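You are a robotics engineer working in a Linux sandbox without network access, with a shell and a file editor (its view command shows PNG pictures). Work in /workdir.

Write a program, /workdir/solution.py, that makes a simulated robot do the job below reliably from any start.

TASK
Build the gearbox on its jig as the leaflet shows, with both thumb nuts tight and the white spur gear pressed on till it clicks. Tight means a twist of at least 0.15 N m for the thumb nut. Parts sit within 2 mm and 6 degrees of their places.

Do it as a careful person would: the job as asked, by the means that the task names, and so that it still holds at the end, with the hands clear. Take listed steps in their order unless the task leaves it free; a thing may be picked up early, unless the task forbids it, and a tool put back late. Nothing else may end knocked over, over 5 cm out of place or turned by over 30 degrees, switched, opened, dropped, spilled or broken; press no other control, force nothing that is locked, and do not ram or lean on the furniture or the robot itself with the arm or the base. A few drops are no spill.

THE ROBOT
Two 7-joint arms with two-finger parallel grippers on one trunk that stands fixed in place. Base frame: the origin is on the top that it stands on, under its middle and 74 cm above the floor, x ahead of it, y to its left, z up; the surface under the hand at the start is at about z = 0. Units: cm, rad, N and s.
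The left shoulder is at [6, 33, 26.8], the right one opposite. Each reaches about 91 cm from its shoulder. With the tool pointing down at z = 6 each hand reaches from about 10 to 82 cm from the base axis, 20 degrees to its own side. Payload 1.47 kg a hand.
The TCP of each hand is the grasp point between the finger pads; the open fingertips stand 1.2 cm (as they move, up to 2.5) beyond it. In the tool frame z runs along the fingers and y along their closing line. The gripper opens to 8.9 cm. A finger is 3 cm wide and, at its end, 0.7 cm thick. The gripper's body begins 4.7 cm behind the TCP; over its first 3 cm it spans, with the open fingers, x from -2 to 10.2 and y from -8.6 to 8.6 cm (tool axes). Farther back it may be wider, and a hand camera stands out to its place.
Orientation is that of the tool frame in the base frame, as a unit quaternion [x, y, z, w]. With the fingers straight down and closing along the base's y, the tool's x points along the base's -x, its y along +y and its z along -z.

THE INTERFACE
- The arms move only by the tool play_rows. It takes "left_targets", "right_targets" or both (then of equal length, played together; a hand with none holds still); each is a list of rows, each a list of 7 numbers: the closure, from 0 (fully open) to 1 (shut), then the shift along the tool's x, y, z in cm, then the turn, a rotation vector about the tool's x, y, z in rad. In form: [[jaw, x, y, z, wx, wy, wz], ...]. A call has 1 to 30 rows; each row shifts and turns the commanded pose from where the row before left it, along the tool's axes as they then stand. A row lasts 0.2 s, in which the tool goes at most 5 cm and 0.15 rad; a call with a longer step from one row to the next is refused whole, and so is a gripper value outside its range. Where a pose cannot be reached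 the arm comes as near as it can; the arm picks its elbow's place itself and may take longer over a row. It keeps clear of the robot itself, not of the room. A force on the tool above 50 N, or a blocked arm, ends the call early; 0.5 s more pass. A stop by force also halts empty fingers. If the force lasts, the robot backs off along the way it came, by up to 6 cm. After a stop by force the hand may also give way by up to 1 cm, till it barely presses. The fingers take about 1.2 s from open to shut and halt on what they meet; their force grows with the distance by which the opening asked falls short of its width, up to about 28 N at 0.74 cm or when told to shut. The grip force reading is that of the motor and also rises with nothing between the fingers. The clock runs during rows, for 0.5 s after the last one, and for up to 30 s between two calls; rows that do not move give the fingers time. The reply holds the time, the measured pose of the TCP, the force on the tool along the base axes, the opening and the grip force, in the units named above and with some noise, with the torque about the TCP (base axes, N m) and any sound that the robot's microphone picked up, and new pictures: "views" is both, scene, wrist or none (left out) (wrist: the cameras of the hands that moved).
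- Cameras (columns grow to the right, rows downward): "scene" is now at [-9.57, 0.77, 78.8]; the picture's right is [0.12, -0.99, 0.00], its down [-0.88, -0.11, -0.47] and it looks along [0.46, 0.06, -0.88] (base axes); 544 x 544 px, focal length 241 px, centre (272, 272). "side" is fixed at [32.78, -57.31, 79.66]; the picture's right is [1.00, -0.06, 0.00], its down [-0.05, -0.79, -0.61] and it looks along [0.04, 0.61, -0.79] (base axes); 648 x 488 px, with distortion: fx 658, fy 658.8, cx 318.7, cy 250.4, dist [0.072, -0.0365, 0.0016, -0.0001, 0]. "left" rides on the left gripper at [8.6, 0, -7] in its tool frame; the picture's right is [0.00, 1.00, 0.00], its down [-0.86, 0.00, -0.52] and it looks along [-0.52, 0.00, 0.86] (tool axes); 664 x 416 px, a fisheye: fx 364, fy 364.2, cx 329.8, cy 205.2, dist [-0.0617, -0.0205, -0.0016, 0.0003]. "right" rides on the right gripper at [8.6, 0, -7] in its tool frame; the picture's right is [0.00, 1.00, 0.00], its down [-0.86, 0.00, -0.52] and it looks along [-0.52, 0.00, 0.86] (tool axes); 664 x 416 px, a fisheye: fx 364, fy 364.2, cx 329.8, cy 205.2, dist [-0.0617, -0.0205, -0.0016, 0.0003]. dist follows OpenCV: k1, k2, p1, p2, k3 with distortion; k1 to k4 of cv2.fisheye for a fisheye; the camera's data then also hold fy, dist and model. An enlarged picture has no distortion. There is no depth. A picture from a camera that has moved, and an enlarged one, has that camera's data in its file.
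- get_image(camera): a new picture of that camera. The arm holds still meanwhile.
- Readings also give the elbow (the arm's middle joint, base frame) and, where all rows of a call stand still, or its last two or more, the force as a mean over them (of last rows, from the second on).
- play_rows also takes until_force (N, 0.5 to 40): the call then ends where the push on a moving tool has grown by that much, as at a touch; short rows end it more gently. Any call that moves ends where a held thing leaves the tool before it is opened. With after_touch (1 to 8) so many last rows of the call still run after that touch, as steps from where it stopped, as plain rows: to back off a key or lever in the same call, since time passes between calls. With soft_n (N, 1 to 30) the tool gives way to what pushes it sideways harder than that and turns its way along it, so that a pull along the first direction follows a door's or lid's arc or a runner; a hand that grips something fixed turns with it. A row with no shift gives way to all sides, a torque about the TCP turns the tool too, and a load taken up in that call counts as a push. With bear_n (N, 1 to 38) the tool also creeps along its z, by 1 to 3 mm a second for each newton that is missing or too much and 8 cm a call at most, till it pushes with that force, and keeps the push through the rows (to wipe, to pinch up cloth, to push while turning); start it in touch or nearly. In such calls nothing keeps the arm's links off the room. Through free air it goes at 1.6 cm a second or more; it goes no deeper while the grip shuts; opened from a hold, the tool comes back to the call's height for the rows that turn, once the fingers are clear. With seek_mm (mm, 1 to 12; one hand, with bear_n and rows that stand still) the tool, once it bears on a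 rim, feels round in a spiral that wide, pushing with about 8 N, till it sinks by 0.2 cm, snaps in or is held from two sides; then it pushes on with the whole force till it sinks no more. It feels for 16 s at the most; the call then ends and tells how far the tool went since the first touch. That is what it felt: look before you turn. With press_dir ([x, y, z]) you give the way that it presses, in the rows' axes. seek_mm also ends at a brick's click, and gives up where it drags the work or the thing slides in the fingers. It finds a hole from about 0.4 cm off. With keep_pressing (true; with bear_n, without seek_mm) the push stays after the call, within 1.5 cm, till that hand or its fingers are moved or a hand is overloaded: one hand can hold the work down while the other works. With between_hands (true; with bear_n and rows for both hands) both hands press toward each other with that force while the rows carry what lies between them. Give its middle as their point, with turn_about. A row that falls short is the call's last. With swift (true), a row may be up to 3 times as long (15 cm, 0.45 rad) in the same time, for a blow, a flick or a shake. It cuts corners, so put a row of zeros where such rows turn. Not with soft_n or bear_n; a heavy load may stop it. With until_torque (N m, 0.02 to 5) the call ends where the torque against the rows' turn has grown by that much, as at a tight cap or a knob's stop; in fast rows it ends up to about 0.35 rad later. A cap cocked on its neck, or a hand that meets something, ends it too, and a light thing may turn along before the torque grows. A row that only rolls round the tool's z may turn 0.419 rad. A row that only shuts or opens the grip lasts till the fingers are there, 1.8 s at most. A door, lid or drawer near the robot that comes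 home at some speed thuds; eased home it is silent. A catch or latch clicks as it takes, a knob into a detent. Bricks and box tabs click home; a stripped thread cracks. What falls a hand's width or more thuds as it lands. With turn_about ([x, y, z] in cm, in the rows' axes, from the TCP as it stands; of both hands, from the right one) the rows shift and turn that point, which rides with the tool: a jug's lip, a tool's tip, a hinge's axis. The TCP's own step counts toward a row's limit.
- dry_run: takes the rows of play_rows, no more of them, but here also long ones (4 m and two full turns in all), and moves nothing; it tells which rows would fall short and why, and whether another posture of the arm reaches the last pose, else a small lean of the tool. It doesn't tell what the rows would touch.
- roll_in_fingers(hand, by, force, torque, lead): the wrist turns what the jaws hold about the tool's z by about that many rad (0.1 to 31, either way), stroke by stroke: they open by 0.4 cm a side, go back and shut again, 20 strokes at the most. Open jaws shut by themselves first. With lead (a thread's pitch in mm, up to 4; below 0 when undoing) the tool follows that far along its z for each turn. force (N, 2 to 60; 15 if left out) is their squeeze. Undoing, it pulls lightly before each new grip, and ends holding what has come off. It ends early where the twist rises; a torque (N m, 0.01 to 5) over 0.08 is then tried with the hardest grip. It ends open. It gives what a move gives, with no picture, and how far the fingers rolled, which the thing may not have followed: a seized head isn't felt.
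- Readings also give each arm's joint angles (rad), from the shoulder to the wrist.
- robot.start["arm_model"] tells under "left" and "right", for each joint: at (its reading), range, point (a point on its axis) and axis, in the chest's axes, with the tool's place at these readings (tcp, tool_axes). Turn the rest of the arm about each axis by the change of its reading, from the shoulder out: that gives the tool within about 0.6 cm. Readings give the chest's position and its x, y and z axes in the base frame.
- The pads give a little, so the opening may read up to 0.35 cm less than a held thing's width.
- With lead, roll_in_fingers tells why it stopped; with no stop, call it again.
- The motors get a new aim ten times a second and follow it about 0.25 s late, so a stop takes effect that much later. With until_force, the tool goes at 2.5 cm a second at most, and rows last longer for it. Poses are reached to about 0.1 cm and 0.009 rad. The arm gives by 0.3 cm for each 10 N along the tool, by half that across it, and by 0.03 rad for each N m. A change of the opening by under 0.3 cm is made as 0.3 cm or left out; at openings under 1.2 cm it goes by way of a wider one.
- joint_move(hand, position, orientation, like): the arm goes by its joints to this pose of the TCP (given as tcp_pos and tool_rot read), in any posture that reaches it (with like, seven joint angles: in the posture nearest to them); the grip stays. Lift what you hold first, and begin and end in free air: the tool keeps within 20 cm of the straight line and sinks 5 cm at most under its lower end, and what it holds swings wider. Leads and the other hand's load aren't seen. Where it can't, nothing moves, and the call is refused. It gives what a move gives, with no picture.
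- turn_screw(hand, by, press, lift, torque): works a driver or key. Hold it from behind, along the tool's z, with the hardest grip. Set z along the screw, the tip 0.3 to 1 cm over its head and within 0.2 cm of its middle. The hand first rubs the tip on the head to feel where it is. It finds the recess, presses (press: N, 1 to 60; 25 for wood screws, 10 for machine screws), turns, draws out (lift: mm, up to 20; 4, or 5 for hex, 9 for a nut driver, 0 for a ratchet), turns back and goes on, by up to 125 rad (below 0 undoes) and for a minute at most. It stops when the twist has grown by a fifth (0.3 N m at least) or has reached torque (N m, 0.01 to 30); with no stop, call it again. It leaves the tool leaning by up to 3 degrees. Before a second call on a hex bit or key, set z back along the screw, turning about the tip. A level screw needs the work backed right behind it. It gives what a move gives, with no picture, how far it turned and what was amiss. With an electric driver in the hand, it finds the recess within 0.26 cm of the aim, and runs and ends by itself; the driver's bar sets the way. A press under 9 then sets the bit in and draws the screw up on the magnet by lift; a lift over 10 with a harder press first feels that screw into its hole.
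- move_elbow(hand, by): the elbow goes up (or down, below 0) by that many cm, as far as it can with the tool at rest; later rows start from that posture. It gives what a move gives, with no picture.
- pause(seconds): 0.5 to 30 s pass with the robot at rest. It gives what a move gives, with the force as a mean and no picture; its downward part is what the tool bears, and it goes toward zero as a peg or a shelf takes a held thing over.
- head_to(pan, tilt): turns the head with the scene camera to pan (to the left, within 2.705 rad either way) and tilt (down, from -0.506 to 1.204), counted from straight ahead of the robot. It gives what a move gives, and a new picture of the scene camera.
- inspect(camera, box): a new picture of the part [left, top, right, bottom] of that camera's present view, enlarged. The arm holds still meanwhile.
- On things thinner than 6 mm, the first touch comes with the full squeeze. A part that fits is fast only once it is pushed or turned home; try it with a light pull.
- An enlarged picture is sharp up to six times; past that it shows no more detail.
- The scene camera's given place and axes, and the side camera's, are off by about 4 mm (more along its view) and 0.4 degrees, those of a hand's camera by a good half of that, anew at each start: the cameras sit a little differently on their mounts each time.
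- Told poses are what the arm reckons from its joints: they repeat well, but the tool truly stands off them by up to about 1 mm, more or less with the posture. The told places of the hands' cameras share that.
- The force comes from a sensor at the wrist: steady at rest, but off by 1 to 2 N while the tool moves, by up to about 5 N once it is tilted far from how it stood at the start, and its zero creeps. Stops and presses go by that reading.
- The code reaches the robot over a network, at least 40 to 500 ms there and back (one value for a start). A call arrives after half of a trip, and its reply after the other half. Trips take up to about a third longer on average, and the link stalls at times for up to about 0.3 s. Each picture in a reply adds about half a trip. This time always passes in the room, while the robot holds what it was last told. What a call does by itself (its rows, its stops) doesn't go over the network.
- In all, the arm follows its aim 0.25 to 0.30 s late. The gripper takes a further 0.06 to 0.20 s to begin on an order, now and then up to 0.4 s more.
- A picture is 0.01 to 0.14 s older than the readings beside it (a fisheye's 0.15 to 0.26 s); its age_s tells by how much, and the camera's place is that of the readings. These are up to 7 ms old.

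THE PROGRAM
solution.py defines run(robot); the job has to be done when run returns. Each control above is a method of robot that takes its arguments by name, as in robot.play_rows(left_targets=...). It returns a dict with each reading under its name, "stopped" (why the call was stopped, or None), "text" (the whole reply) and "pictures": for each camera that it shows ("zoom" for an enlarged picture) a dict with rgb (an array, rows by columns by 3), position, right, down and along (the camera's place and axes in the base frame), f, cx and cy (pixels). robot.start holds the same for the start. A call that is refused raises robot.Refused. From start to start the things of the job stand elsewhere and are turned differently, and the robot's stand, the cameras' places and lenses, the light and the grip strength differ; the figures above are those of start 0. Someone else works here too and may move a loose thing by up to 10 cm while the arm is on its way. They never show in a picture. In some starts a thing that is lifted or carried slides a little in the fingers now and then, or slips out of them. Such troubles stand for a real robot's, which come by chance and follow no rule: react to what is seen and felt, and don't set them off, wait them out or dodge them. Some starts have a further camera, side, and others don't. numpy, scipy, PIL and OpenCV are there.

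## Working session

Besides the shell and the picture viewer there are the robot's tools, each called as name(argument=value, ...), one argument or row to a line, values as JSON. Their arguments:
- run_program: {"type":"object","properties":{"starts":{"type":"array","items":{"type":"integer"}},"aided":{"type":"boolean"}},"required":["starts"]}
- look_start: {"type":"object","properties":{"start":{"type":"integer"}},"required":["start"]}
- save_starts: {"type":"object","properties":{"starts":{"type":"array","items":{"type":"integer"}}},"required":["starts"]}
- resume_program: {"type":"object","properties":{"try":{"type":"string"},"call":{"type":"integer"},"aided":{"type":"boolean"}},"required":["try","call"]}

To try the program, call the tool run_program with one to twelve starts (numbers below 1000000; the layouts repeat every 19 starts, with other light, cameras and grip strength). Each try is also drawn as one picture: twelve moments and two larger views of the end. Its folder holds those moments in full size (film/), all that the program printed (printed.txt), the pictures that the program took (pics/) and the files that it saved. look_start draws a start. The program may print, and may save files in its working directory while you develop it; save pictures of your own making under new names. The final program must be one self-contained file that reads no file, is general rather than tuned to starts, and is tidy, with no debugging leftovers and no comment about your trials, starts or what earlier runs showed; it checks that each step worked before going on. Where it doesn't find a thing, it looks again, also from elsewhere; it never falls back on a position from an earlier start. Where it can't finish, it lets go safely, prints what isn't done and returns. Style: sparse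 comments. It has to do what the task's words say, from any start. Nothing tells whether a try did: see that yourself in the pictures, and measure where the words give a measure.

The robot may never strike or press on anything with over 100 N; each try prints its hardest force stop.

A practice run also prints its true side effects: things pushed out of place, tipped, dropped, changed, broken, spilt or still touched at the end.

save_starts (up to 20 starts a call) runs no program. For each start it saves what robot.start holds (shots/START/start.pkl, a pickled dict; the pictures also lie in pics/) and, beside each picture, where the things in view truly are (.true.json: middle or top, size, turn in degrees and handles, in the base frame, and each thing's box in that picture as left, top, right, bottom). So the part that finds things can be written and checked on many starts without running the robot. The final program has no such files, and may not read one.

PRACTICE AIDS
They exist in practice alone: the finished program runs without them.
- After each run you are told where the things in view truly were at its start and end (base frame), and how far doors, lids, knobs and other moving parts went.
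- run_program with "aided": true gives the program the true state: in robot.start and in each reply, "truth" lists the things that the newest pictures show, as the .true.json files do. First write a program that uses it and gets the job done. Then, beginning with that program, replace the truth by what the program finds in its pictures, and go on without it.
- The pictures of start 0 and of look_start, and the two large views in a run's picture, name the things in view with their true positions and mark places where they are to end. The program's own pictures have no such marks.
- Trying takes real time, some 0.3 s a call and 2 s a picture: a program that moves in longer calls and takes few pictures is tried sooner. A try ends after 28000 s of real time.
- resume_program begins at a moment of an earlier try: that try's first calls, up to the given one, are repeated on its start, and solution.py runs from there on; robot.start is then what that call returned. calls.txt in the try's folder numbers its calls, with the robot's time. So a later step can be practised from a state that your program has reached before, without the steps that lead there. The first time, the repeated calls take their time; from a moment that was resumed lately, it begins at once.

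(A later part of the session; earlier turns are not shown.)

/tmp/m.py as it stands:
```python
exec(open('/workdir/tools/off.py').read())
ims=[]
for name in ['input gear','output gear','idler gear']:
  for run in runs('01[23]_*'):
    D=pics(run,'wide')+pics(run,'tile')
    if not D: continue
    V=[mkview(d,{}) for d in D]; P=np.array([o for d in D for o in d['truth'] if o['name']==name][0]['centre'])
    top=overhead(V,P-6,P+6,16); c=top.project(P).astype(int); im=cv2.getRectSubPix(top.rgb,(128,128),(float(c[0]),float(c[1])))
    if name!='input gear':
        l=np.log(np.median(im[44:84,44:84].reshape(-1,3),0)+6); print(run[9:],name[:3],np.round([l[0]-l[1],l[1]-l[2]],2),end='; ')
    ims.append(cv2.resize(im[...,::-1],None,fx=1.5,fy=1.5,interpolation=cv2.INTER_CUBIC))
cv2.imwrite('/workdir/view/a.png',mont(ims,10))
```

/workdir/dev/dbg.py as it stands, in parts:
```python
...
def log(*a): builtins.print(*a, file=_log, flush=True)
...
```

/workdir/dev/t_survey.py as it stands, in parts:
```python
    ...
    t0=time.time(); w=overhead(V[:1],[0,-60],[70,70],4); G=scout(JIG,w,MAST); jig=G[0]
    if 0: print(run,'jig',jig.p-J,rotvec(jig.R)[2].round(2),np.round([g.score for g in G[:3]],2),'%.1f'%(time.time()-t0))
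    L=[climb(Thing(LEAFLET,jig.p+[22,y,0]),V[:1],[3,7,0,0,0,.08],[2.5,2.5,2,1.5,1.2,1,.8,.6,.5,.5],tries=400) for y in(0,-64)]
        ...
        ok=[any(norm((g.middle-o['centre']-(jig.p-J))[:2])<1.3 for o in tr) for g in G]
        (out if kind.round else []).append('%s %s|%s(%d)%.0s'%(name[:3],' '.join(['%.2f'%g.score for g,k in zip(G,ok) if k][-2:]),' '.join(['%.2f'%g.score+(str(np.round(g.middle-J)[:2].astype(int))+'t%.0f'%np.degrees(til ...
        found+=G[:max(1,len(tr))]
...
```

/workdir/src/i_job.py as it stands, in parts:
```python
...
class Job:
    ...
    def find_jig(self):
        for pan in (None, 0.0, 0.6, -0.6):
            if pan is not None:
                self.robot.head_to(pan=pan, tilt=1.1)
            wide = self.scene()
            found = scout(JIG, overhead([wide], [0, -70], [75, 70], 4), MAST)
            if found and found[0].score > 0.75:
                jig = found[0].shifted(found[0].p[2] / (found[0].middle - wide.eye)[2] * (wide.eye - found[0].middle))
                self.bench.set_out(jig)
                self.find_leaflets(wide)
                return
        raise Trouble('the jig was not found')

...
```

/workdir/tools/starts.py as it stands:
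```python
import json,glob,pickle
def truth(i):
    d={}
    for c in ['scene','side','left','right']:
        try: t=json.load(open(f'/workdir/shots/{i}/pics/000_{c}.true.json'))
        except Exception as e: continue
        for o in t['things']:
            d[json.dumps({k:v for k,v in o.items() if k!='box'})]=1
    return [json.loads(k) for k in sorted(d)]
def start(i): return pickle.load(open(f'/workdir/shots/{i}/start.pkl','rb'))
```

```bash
        self.find_jig()
        self.use(self.by_nearness(self.bench.jig.p)[0])
        self.survey(any_way_up=False)
        self.sweep([PLATE, BEARING], any_way_up=False)
        for step in STEPS:
            for attempt in range(7):
                try:
                    self.mount(step)
                    break
                except (Trouble, self.robot.Refused) as trouble:
                    print('%s: %s' % (describe(step), trouble))
                    self.recover()
            else:
                raise Trouble('gave up on the ' + describe(step))


def run(robot):
    job = Job(robot)
    try:
        job.build()
    except (Trouble, robot.Refused) as trouble:
        print('Stopped: %s. Not done: %s.' % (trouble, ', '.join(describe(s) for s in STEPS[len(job.bench.built):])))
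    try:
        job.recover()
        for arm in job.arms:
            arm.park()
    except (Trouble, robot.Refused) as trouble:
        print('The arms stay where they are: %s.' % trouble)
EOF
python3 - <<'EOF'
s=open('/workdir/src/f_arm.py').read()
s=s.replace('''class Arm:
''','''class Stuck(Trouble):
    """A part lies where it cannot be grasped."""


def centred(held, height):
    """A part in the tool frame, once the fingers have closed on it at some height on its axis."""
    R = frame(held.axis * [1, 0, 1], held.R[:, 0] if held.kind.round else held.R[:, 0] * Y)
    return Thing(held.kind, (held.p + height * held.axis) * [1, 0, 1] - height * R[:, 2], R)


class Arm:
''')
s=s.replace("""        self.calibrated = False
        self.held = None
""","""        self.jig = self.held = self.hold = None
        self.stowed = False
""")
s=s.replace("self.parked = np.array([0, -0.8, 0, 1.85, 0, 2.09, 0])","self.parked = np.array([0, -0.9, 0, 1.45, 0, 2.0, 0])")
s=s.replace("""        other, ro = self.other.balls()
""","""        other, ro = self.other.kept_clear()
""")
s=s.replace("""    def clearance(""","""    def kept_clear(self):
        \"\"\"The balls that the other arm must avoid. Only one arm works at a time; the other one is parked first.\"\"\"
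        return self.kin.body(self.parked if self.stowed else self.q, hand_balls(FULL_OPENING))

    def clearance(""")
s=s.replace("zip(self.other.balls(), (b[:8] for b in self.balls()))","zip(self.other.kept_clear(), (b[:8] for b in self.balls()))")
a=s.index("    def rows_to("); b=s.index("    def play(")
s=s[:a]+'''    def rows_to(self, stages, R):
        """Rows that go straight from place to place, each stage at its own pace, and turn to R in the first."""
        rows, at, axes = [], self.aim, self.aim_R
        for p, step in stages:
            turn = rotvec(axes.T @ R)
            n = int(max(norm(p - at) / step, norm(turn) / 0.1)) + 1
            rows += [[self.jaw, *((p - at) @ axes @ rot(turn * k / n) / n).tolist(), *(turn / n).tolist()] for k in range(n)]
            at, axes = p, R
        return rows

'''+s[b:]
s=s.replace("self.rows_to(p, self.aim_R if R is None else R, step)","self.rows_to([(p, step)], self.aim_R if R is None else R)")
s=s.replace('''    def camera(self''','''    def release(self):
        self.held = None
        self.grip(self.opening + 1.0)

    def bear(self, force, rows=None):
        """Pushes down for a while, giving way sideways, and eases off again."""
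        down = (-Z @ self.aim_R).tolist()
        reply = self.play(rows or [[self.jaw, 0, 0, 0, 0, 0, 0]] * 12, bear_n=force, soft_n=2, press_dir=down)
        self.play([[self.jaw, 0, 0, 0, 0, 0, 0]] * 6, bear_n=1.5, press_dir=down)
        self.resync()
        return reply

    def jiggle(self, held, angle):
        """Twists a held part to and fro about its axis under a light push."""
        rows = [[self.jaw, 0, 0, 0, *(s * angle / 3 * held.axis).tolist()] for s in [0] * 3 + [1] * 3 + [-1] * 6 + [1] * 3 + [0] * 3]
        self.play(rows, bear_n=4, soft_n=2, press_dir=(-Z @ self.aim_R).tolist(), turn_about=held.middle.tolist())
        self.resync()

    def roll(self, angle, torque, lead):
        reply = self.robot.roll_in_fingers(hand=self.side, by=angle, force=15, torque=torque, lead=lead)
        self.read(reply)
        self.resync()
        self.jaw = 1 - self.opening / FULL_OPENING
        return reply

    def camera(self''')
s=s.replace("""        return View(picture, self)
""","""        view = View(picture, self)
        (own, radii), (other, other_radii) = self.balls(), self.other.balls()
        keep = (norm(own - view.eye) > 6) & ((radii > 4.5) | (radii < 1.6)) & (np.arange(len(radii)) < len(self.kin.owner) + len(hand_balls(0)))
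        view.blockers = np.r_[own[keep], other], np.r_[radii[keep], other_radii]
        return view
""")
open('/workdir/src/f_arm.py','w').write(s)
EOF
cat > dev/trace.py <<'EOF'

# ---- tracing, development only
def _t(t): return '%s%s t%.0f s%.2f'%(t.kind.name[:5],np.round(t.middle,2),np.degrees(tilt_of(t.axis)),t.score) if isinstance(t,Thing) else str(t)
def _wrap(owner,name,show,pre=None):
    f=owner[name] if isinstance(owner,dict) else getattr(owner,name)
    def g(*a,**k):
        t0=time.time()
        if pre: SPY.tag=pre(*a,**k); log('> '+SPY.tag)
        r=f(*a,**k); s=show and show(r,*a,**k)
        if s: log(' %s: %s (%.1fs)'%(name,s,time.time()-t0))
        return r
    owner.__setitem__(name,g) if isinstance(owner,dict) else setattr(owner,name,g)
def _true(t):
    T=[o for o in SPY.truth if t.kind.name in o['name'] and 'board' not in o['name']]
    if not T: return ''
    o=min(T,key=lambda o:norm(o['centre']-t.middle)); return ' TRUE d%s t%s'%(np.round(t.middle-o['centre'],2),o['tilt'])
def _save(view,things):
    pickle.dump([(t.kind.name,t.p,t.R,t.score) for t in things]+[(view.eye,view.axes,view.blockers)],open('f%04d_%d.pkl'%(SPY.n,len(SPY.__dict__.setdefault('fits',[]))),'wb')); SPY.fits.append(0)
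G_=globals()
_wrap(G_,'locate',lambda r,k,v,*a:_save(v[-1],[r]) or _t(r)+_true(r))
_wrap(G_,'sharpen',lambda r,t,v,c:len(v)>1 and (_save(v[-1],[r]) or _t(r)+_true(r)))
_wrap(G_,'plan_grasp',lambda r,a,t,*x,**k:'%s %.2f '%(a.side,r[0])+('hold %d open %.1f direct %d pitch %.2f tilt %.2f'%(r[2].hold,r[2].opening,r[2].direct,np.arccos(np.clip(-r[2].R[:,2]@t.axis,-1,1)),tilt_of(-r[2].R[:,2])) if r[2] else ''))
_wrap(Bench,'absorb',lambda r,b,v,*a:' '.join('%s[%s]'%(k.name[:5],' '.join('%.0f,%.0f,%.1f:%.2f'%(*t.middle,t.score) for t in L[:b.wanted(k)+1])) for k,L in b.leads.items())+' unseen %d'%b.unseen.sum())
_wrap(Job,'find_jig',lambda r,j:_t(j.bench.jig)+str([_t(l) for l in j.bench.leaflets]))
_wrap(Job,'use',lambda r,j,a:not a.__dict__.get('told') and (a.__dict__.update(told=1) or '%s %s %s mount %s'%(a.side,np.round(a.jig.p,3),np.round(rotvec(a.jig.R)*100,2),np.round(a.mount*[1,1,1,100,100,100],2))+str(np.round(a.jig.shares,2))))
_wrap(Job,'survey',lambda r,j,**k:'err %s'%j.scene_error,lambda *a,**k:'survey')
_wrap(Job,'glance',None,lambda j,p,*a,**k:'glance %s'%p)
_wrap(Job,'mount',lambda *a:'DONE',lambda j,s:'MOUNT '+describe(s))
_wrap(Job,'take',None,lambda j,l,s:'take '+_t(l))
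_wrap(Job,'close_on',None,lambda j,a,t,g:'close %s'%g.p)
_wrap(Job,'put_down',None,lambda j,a:'put_down')
_wrap(Job,'insert',lambda r,*a:str(r),lambda j,a,s:'insert '+s[0].name)
_wrap(Job,'check_hold',lambda v,j,a,*x:_save(v,[a.held.carried(a.p,a.R)]) or 'in tool %s axis %s s%.2f'%(a.held.p,np.round(a.held.axis,3),a.held.score)+_true(a.held.carried(a.p,a.R)))
_wrap(Job,'assembly',lambda r,j,a,v:'d %s yaw %.4f'%(r.p-a.jig.p,rotvec(r.R@a.jig.R.T)[2]))
_wrap(Job,'line_up',lambda r,*a:'goal %s'%r[0])
_wrap(Job,'in_place',lambda r,*a:str(r)+' '+_t(G_['_rated'])+_true(G_['_rated']),lambda j,a,s:'in_place '+s[0].name)
_wrap(G_,'rated',lambda r,*a:G_.update(_rated=r))
_wrap(Job,'recover',None,lambda j:'recover')
for n_ in('press_bearing','press_spur','tighten'): _wrap(Job,n_,lambda r,*a:str(r))
_run=run
def print(*a): builtins.print(*a); log('!!',*a)
def run(robot):
    global SPY
    SPY=Spy(robot); t0=time.time()
    try: _run(SPY)
    except BaseException: log(traceback.format_exc()); builtins.print(traceback.format_exc()[-400:])
    log('real %.0f'%(time.time()-t0))
EOF
cat > tools/build.sh <<'EOF'
#!/bin/bash
# build.sh [final | extra files]
cd /workdir
if [ "$1" = final ]; then cat src/*.py > solution.py; else cat src/*.py dev/dbg.py dev/trace.py "$@" > solution.py; fi
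python3 -m pyflakes solution.py 2>/dev/null | head; python3 -c "
import time; t=time.time(); s=open('/workdir/solution.py').read().replace(\"open('log.txt', 'w')\",'None'); exec(s); print('ok',len(s.split(chr(10))),'lines %.1fs'%(time.time()-t))"
EOF
chmod +x tools/build.sh; tools/build.sh
python3 - <<'EOF'
exec(open('/workdir/tools/off.py').read())
from starts import start
st=start(0); k=Kinematics(st['arm_model']['left'],np.array(st['chest position'])); q=np.array([0,-0.9,0,1.45,0,2.0,0]); print(k.pose(q),k.limits.T)
EOF
```

```text
ok 1880 lines 0.4s
!! ok 1880 lines 0.4s
(array([17.693, 32.971, 66.136]), array([[ 0.83 , -0.   ,  0.558],
       [-0.   , -1.   ,  0.   ],
       [ 0.558, -0.   , -0.83 ]])) [[-3.054 -2.025 -3.054 -0.052 -3.054 -1.658 -3.054]
 [ 3.054  2.059  3.054  3.159  3.054  3.107  3.054]]
```

```bash
cd /workdir; sed -e "s/(out if kind.round else \[\])/([] if kind.round else out)/; s/    if 0: print(run,'jig'/    print(run,'jig'/; s/,'idler gear':IDLER.*INPUT}/}/" dev/t_survey.py > /tmp/m.py; python3 /tmp/m.py '01[23]_*' | cut -c1-120
```

```text
012_start1 jig [-0.348  0.029  0.452] -0.01 [0.84 0.52 0.1 ] 5.2
1 gea |1.43(0); bea |1.40(0); top |1.33(1)
012_start11 jig [-0.17  -0.035  0.14 ] 0.01 [ 0.78 -0.05 -0.09] 5.6
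11 gea |1.31(0); bea |1.47(0); top 1.49|1.30(1)
012_start13 jig [ 0.088 -0.333  0.026] -3.14 [ 1.11  0.37 -0.01] 4.4
13 gea |1.35(0); bea |1.40(0); top 1.47|1.27(1)
013_start1 jig [-0.313  0.059  0.365] -0.01 [0.84 0.53 0.1 ] 5.3
1 gea |1.43(0); bea |1.40(0); top |1.33(1)
013_start12 jig [-0.063 -0.364  0.024] -3.14 [1.12 0.3  0.07] 4.6
12 gea |1.33(0); bea |1.46(0); top 1.32|1.27(1)
013_start16 jig [ 0.124 -0.146 -0.023] -0.0 [ 0.93  0.41 -0.03] 7.3
16 gea |1.42(0); bea |1.37(0); top 1.44|1.29(1)
013_start2 jig [0.501 0.19  0.137] 3.13 [0.95 0.47 0.27] 7.5
2 gea |1.48(0); bea |1.11(0); top 1.49|1.35(1)
013_start3 jig [-0.036  0.108  0.193] 0.0 [ 0.96  0.41 -0.01] 7.3
3 gea |1.46(0); bea |1.47(0); top 1.48|1.28(1)
013_start4 jig [0.118 0.343 0.132] -0.0 [0.97 0.36 0.2 ] 7.2
4 gea |1.48(0); bea |1.09(0); top 1.32|1.25(1)
013_start5 jig [-0.307  0.229  0.113] -3.14 [1.16 0.5  0.01] 7.1
5 gea |1.47(0); bea |1.46(0); top 1.42|1.24(1)
013_start8 jig [ 0.425 -0.786 -0.02 ] -3.13 [1.04 0.45 0.02] 6.4
8 gea |1.47(0); bea |1.47(0); top 1.49|1.29(1)
```

```bash
cd /workdir; sed -i 's/found\[0\].score > 0.75/found[0].score > 0.62/' src/i_job.py; tools/build.sh
```

```text
ok 1880 lines 0.3s
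!! ok 1880 lines 0.3s
```

run_program(
  starts=[0],
  aided=true,
)

```text
start 0: the program ran to its end; ended at 446 s after 222 calls; force stops 0; side effects: none; picture: runs/014_start0/film.png
truly, at the start (base frame, cm): gearbox bearing middle [19.7, 23.8, 1.7], turned -77.0 degrees; gearbox bearing middle [24.4, 24.9, 1.7], turned -77.0 degrees; gearbox bearing middle [29.0, 26.0, 1.7], turned -77.0 degrees; gearbox bearing middle [20.8, 19.1, 1.7], turned -77.0 degrees; gearbox bearing middle [25.5, 20.2, 1.7], turned -77.0 degrees; gearbox bearing middle [30.2, 21.3, 1.7], turned -77.0 degrees; output gear middle [20.3, 3.3, 2.1], turned -2.0 degrees; idler gear middle [37.2, -3.7, 2.1], turned 74.0 degrees; input gear middle [37.4, 17.9, 2.6], turned -68.0 degrees; top plate middle [44.8, 1.7, 0.5], turned -106.0 degrees; thumb nut middle [44.9, 17.2, 0.6], turned -42.0 degrees; thumb nut middle [41.0, -20.5, 0.6], turned -2.0 degrees; spur gear middle [39.1, -19.0, 2.0], turned 19.0 degrees; gear block middle [30.8, -17.2, 0.6], turned -104.0 degrees; bearing board middle [24.9, 22.5, 0.8], turned -77.0 degrees; gearbox leaflet middle [62.4, 14.7, 13.3], turned -88.0 degrees
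truly, at the end (base frame, cm): gearbox bearing middle [19.7, 23.8, 1.7], turned -77.0 degrees; gearbox bearing middle [29.5, 6.0, 2.8], turned -125.0 degrees; gearbox bearing middle [29.5, 9.6, 2.8], turned -52.0 degrees; gearbox bearing middle [29.5, 2.4, 2.8], turned -31.0 degrees; gearbox bearing middle [37.9, 26.7, 0.4], turned -49.0 degrees; gearbox bearing middle [45.8, 26.6, 0.4], turned -77.0 degrees; output gear middle [29.5, 2.4, 4.6], turned -8.0 degrees; idler gear middle [37.2, -3.7, 2.1], turned 74.0 degrees; input gear middle [37.4, 17.9, 2.6], turned -68.0 degrees; top plate middle [44.8, 1.7, 0.5], turned -106.0 degrees; thumb nut middle [44.9, 17.2, 0.6], turned -42.0 degrees; thumb nut middle [41.0, -20.5, 0.6], turned -2.0 degrees; spur gear middle [39.1, -19.0, 2.0], turned 19.0 degrees
lower output bearing: the bearing had to be set down
lower output bearing: the bearing had to be set down
lower output bearing: the bearing had to be set down
lower idler bearing: the bearing had to be set down
idler gear: <<run_path>.Thing object at 0x7f39791748a0>
idler gear: <<run_path>.Thing object at 0x7f3979177620>
idler gear: <<run_path>.Thing object at 0x7f39791778c0>
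idler gear: <<run_path>.Thing object at 0x7f3979176c80>
idler gear: <<run_path>.Thing object at 0x7f3979176e40>
idler gear: <<run_path>.Thing object at 0x7f39791778c0>
idler gear: <<run_path>.Thing object at 0x7f3979175a20>
Stopped: gave up on the idler gear. Not done: idler gear, input gear, top plate, upper output bearing, upper idler bearing, upper input bearing, right thumb nut, left thumb nut, spur gear.
```

```bash
cd /workdir; cat > tools/lg <<'EOF'
#!/bin/bash
# lg run [from to] : log lines, compact
f=$(ls -d /workdir/runs/$1 | tail -1)/log.txt
sed -n "${2:-1},${3:-\$}p" $f | sed -E "s/ +/ /g; s/\[ /[/g; s/ \]/]/g; s/(jm [lr] \[[^]]*\]) \[[^]]*\]/\1/; s/'until_force': /uf/; s/'press_dir': \[[^]]*\]//; s/'turn_about': \[[^]]*\]//; s/stopped: //" | cut -c1-${W:-210}
EOF
chmod +x tools/lg; tools/lg 014_start0 1 95 | grep -v "pic scene"
```

```text
 [1] t2 jm l [32.71 37.68 51.67]
 [2] t4 jm l [17.69 32.97 66.14]
 [3] t7 jm r [39.52 -25.59 52.25]
 [4] t9 jm r [17.67 -33.02 66.13]
 find_jig: jig[30.04 6.7 3.75] t0 s1.09['leafl[53.57 15.38 11.] t0 s0.81', 'leafl[52.76 -57.96 11.] t0 s0.71'] (9.5s)
 [6] t20 jm l [38.84 16.01 43.99]
 [7] t22 jm l [30.04 6.71 12.]
 [8] pic left 
 [9] t25 jm l [30.04 6.7 12.]
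 [10] pic left 
 [11] t28 jm l [30.03 6.7 12.]
 [12] pic left 
 [13] t31 jm l [30.03 6.72 12.] OFF [0.45 -0.23 0.39 2.6 0.12 0.75 -2.3]
 [14] pic left 
 use: left [29.53 6.01 0.] [-0.01 -0.01 0.08] mount [0.13 -0.05 0.01 -0.47 0.51 0.02][0.69 0.68 0.7 0.66] (26.4s)
> survey
 [15] t35 jm l [38.98 16.39 43.97]
 [16] t38 jm l [17.69 32.97 66.14]
 absorb: gear [31,-17,0.6:1.27] beari[25,23,0.6:1.35] top p[45,2,0.5:1.46] idler[37,-4,2.1:1.09] outpu[20,3,2.1:0.95] spur [40,-19,1.0:1.07 0,-33,2.3:0.63] beari[21,19,1.6:1.37 26,20,1.6:1.37 20,24,1.6:1.36 24,
 survey: err [-0.49 -0.68 -0.] (33.4s)
> MOUNT lower output bearing
> take beari[25.5 20.21 1.61] t3 s1.37
 plan_grasp: left 1.94 hold 0 open 3.6 direct 1 pitch 0.00 tilt 0.05 (2.0s)
 plan_grasp: right 1.50 hold 0 open 3.6 direct 1 pitch 0.00 tilt 0.05 (1.5s)
 [27] t64 jm l [34.19 20.07 42.22]
 [28] t66 jm l [26.67 19.54 10.81]
 [29] pic left take beari[25.5 20.21 1.61] t3 s1.37
 locate: beari[25.6 20.18 1.76] t0 s0.88 TRUE d[0.1 -0.02 0.06] t0 (0.6s)
 plan_grasp: left 1.22 hold 0 open 3.6 direct 1 pitch 0.00 tilt 0.00 (1.2s)
 [30] t70 play_ l [26.71 19.52 10.77] f [0. 0.1 -0.3] w 3.56 
 [31] t72 jm l [25.61 20.19 9.48]
 [32] pic left take beari[25.5 20.21 1.61] t3 s1.37
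 sharpen: beari[25.53 20.2 1.65] t1 s0.87 TRUE d[0.03 -0. -0.05] t0 (0.5s)
> close [25.54 20.16 4.11]
 [33] t78 play_ l [25.51 20.18 4.01] f [-0.1 -0.1 -0.1] w 3.56 {uf4.5}
 [34] t79 play_ l [25.51 20.19 4.02] f [-0.1 -0.1 0.] w 2.21 
 [35] t82 play_ l [25.55 20.2 7.03] f [-0.5 0.1 -0.4] w 2.21 {uf12}
 [36] t83 play_ l [25.5 20.23 9.68] f [-0.2 -0.3 -0.5] w 2.21 
> insert bearing
 [37] pic left insert bearing
 check_hold: in tool [0.01 -0.02 2.68] axis [0.01 -0. -1.] s0.75 TRUE d[0.02 0.01 0.05] t0 (2.4s)
 insert: False (2.4s)
> put_down
 [38] pic left put_down
 check_hold: in tool [0. -0.02 2.69] axis [0.01 -0.01 -1.] s0.76 TRUE d[0.02 0.02 0.03] t0 (2.4s)
 [39] t87 jm l [37.98 26.72 9.69]
 [40] t93 play_ l [37.88 26.78 2.71] f [0. -0.1 -0.3] w 2.21 {uf3} stopped in row 27 (left hand): force's line, as far along as t
 [41] t95 play_ l [37.98 26.79 2.71] f [-0.1 -0.3 -0.3] w 3.2 
 [42] t96 play_ l [37.95 26.75 5.24] f [-0.1 -0.1 -0.4] w 3.2 
 [43] t98 play_ l [37.97 26.79 9.56] f [0. 0. 0.] w 3.2 
!! lower output bearing: the bearing had to be set down
> recover
 [44] t98 play_ l [37.97 26.8 9.52] f [0. -0.1 0.] w 3.2 
 [45] t99 play_ r [17.68 -33. 66.1] f [-0.4 0.3 0.1] w 8.88 
> MOUNT lower output bearing
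> take beari[30.18 21.38 1.59] t2 s1.34
 plan_grasp: left 0.93 hold 0 open 3.6 direct 1 pitch 0.00 tilt 0.04 (0.7s)
 [46] t102 jm l [31.14 20.43 10.79]
 [47] pic left take beari[30.18 21.38 1.59] t2 s1.34
 locate: beari[30.23 21.28 1.71] t0 s0.89 TRUE d[0.03 -0.02 0.01] t0 (0.7s)
 plan_grasp: left 0.88 hold 0 open 3.6 direct 1 pitch 0.00 tilt 0.01 (0.6s)
 [48] t105 play_ l [31.17 20.39 10.79] f [-0.1 -0.1 0.] w 3.6 
 [49] t107 jm l [30.27 21.27 9.48]
 [50] pic left take beari[30.18 21.38 1.59] t2 s1.34
 sharpen: beari[30.16 21.35 1.6] t1 s0.80 TRUE d[-0.04 0.05 -0.1] t0 (0.3s)
> close [30.22 21.34 4.06]
 [51] t112 play_ l [30.27 21.33 4.] f [-0.2 -0.1 0.1] w 3.6 {uf4.5}
 [52] t114 play_ l [30.27 21.33 4.] f [-0.2 -0.1 0.1] w 2.21 
 [53] t117 play_ l [30.29 21.32 7.09] f [-0.4 0. -0.5] w 2.21 {uf12}
 [54] t118 play_ l [30.25 21.31 9.73] f [0. -0.3 -0.1] w 2.21 
> insert bearing
 [55] pic left insert bearing
 check_hold: in tool [-0.02 -0.02 2.66] axis [0.01 -0.01 -1.] s0.73 TRUE d[0.01 0.02 0.02] t0 (1.9s)
 insert: False (1.9s)
> put_down
 [56] pic left put_down
 check_hold: in tool [-0.02 -0.02 2.66] axis [0.01 -0.01 -1.] s0.73 TRUE d[0.11 0.02 0.02] t0 (2.2s)
 [57] t122 jm l [46.03 26.66 9.66]
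 [58] t128 play_ l [45.89 26.65 2.68] f [-0.1 0.2 0.4] w 2.21 {uf3} stopped in row 26 (left hand): force's line, as far along as t
 [59] t129 play_ l [46. 26.64 2.68] f [-0.3 0. 0.] w 3.2 
 [60] t131 play_ l [45.92 26.66 5.15] f [-0.3 0. -0.1] w 3.2 
 [61] t132 play_ l [45.91 26.68 9.43] f [-0.1 0. -0.4] w 3.2 
!! lower output bearing: the bearing had to be set down
> recover
```

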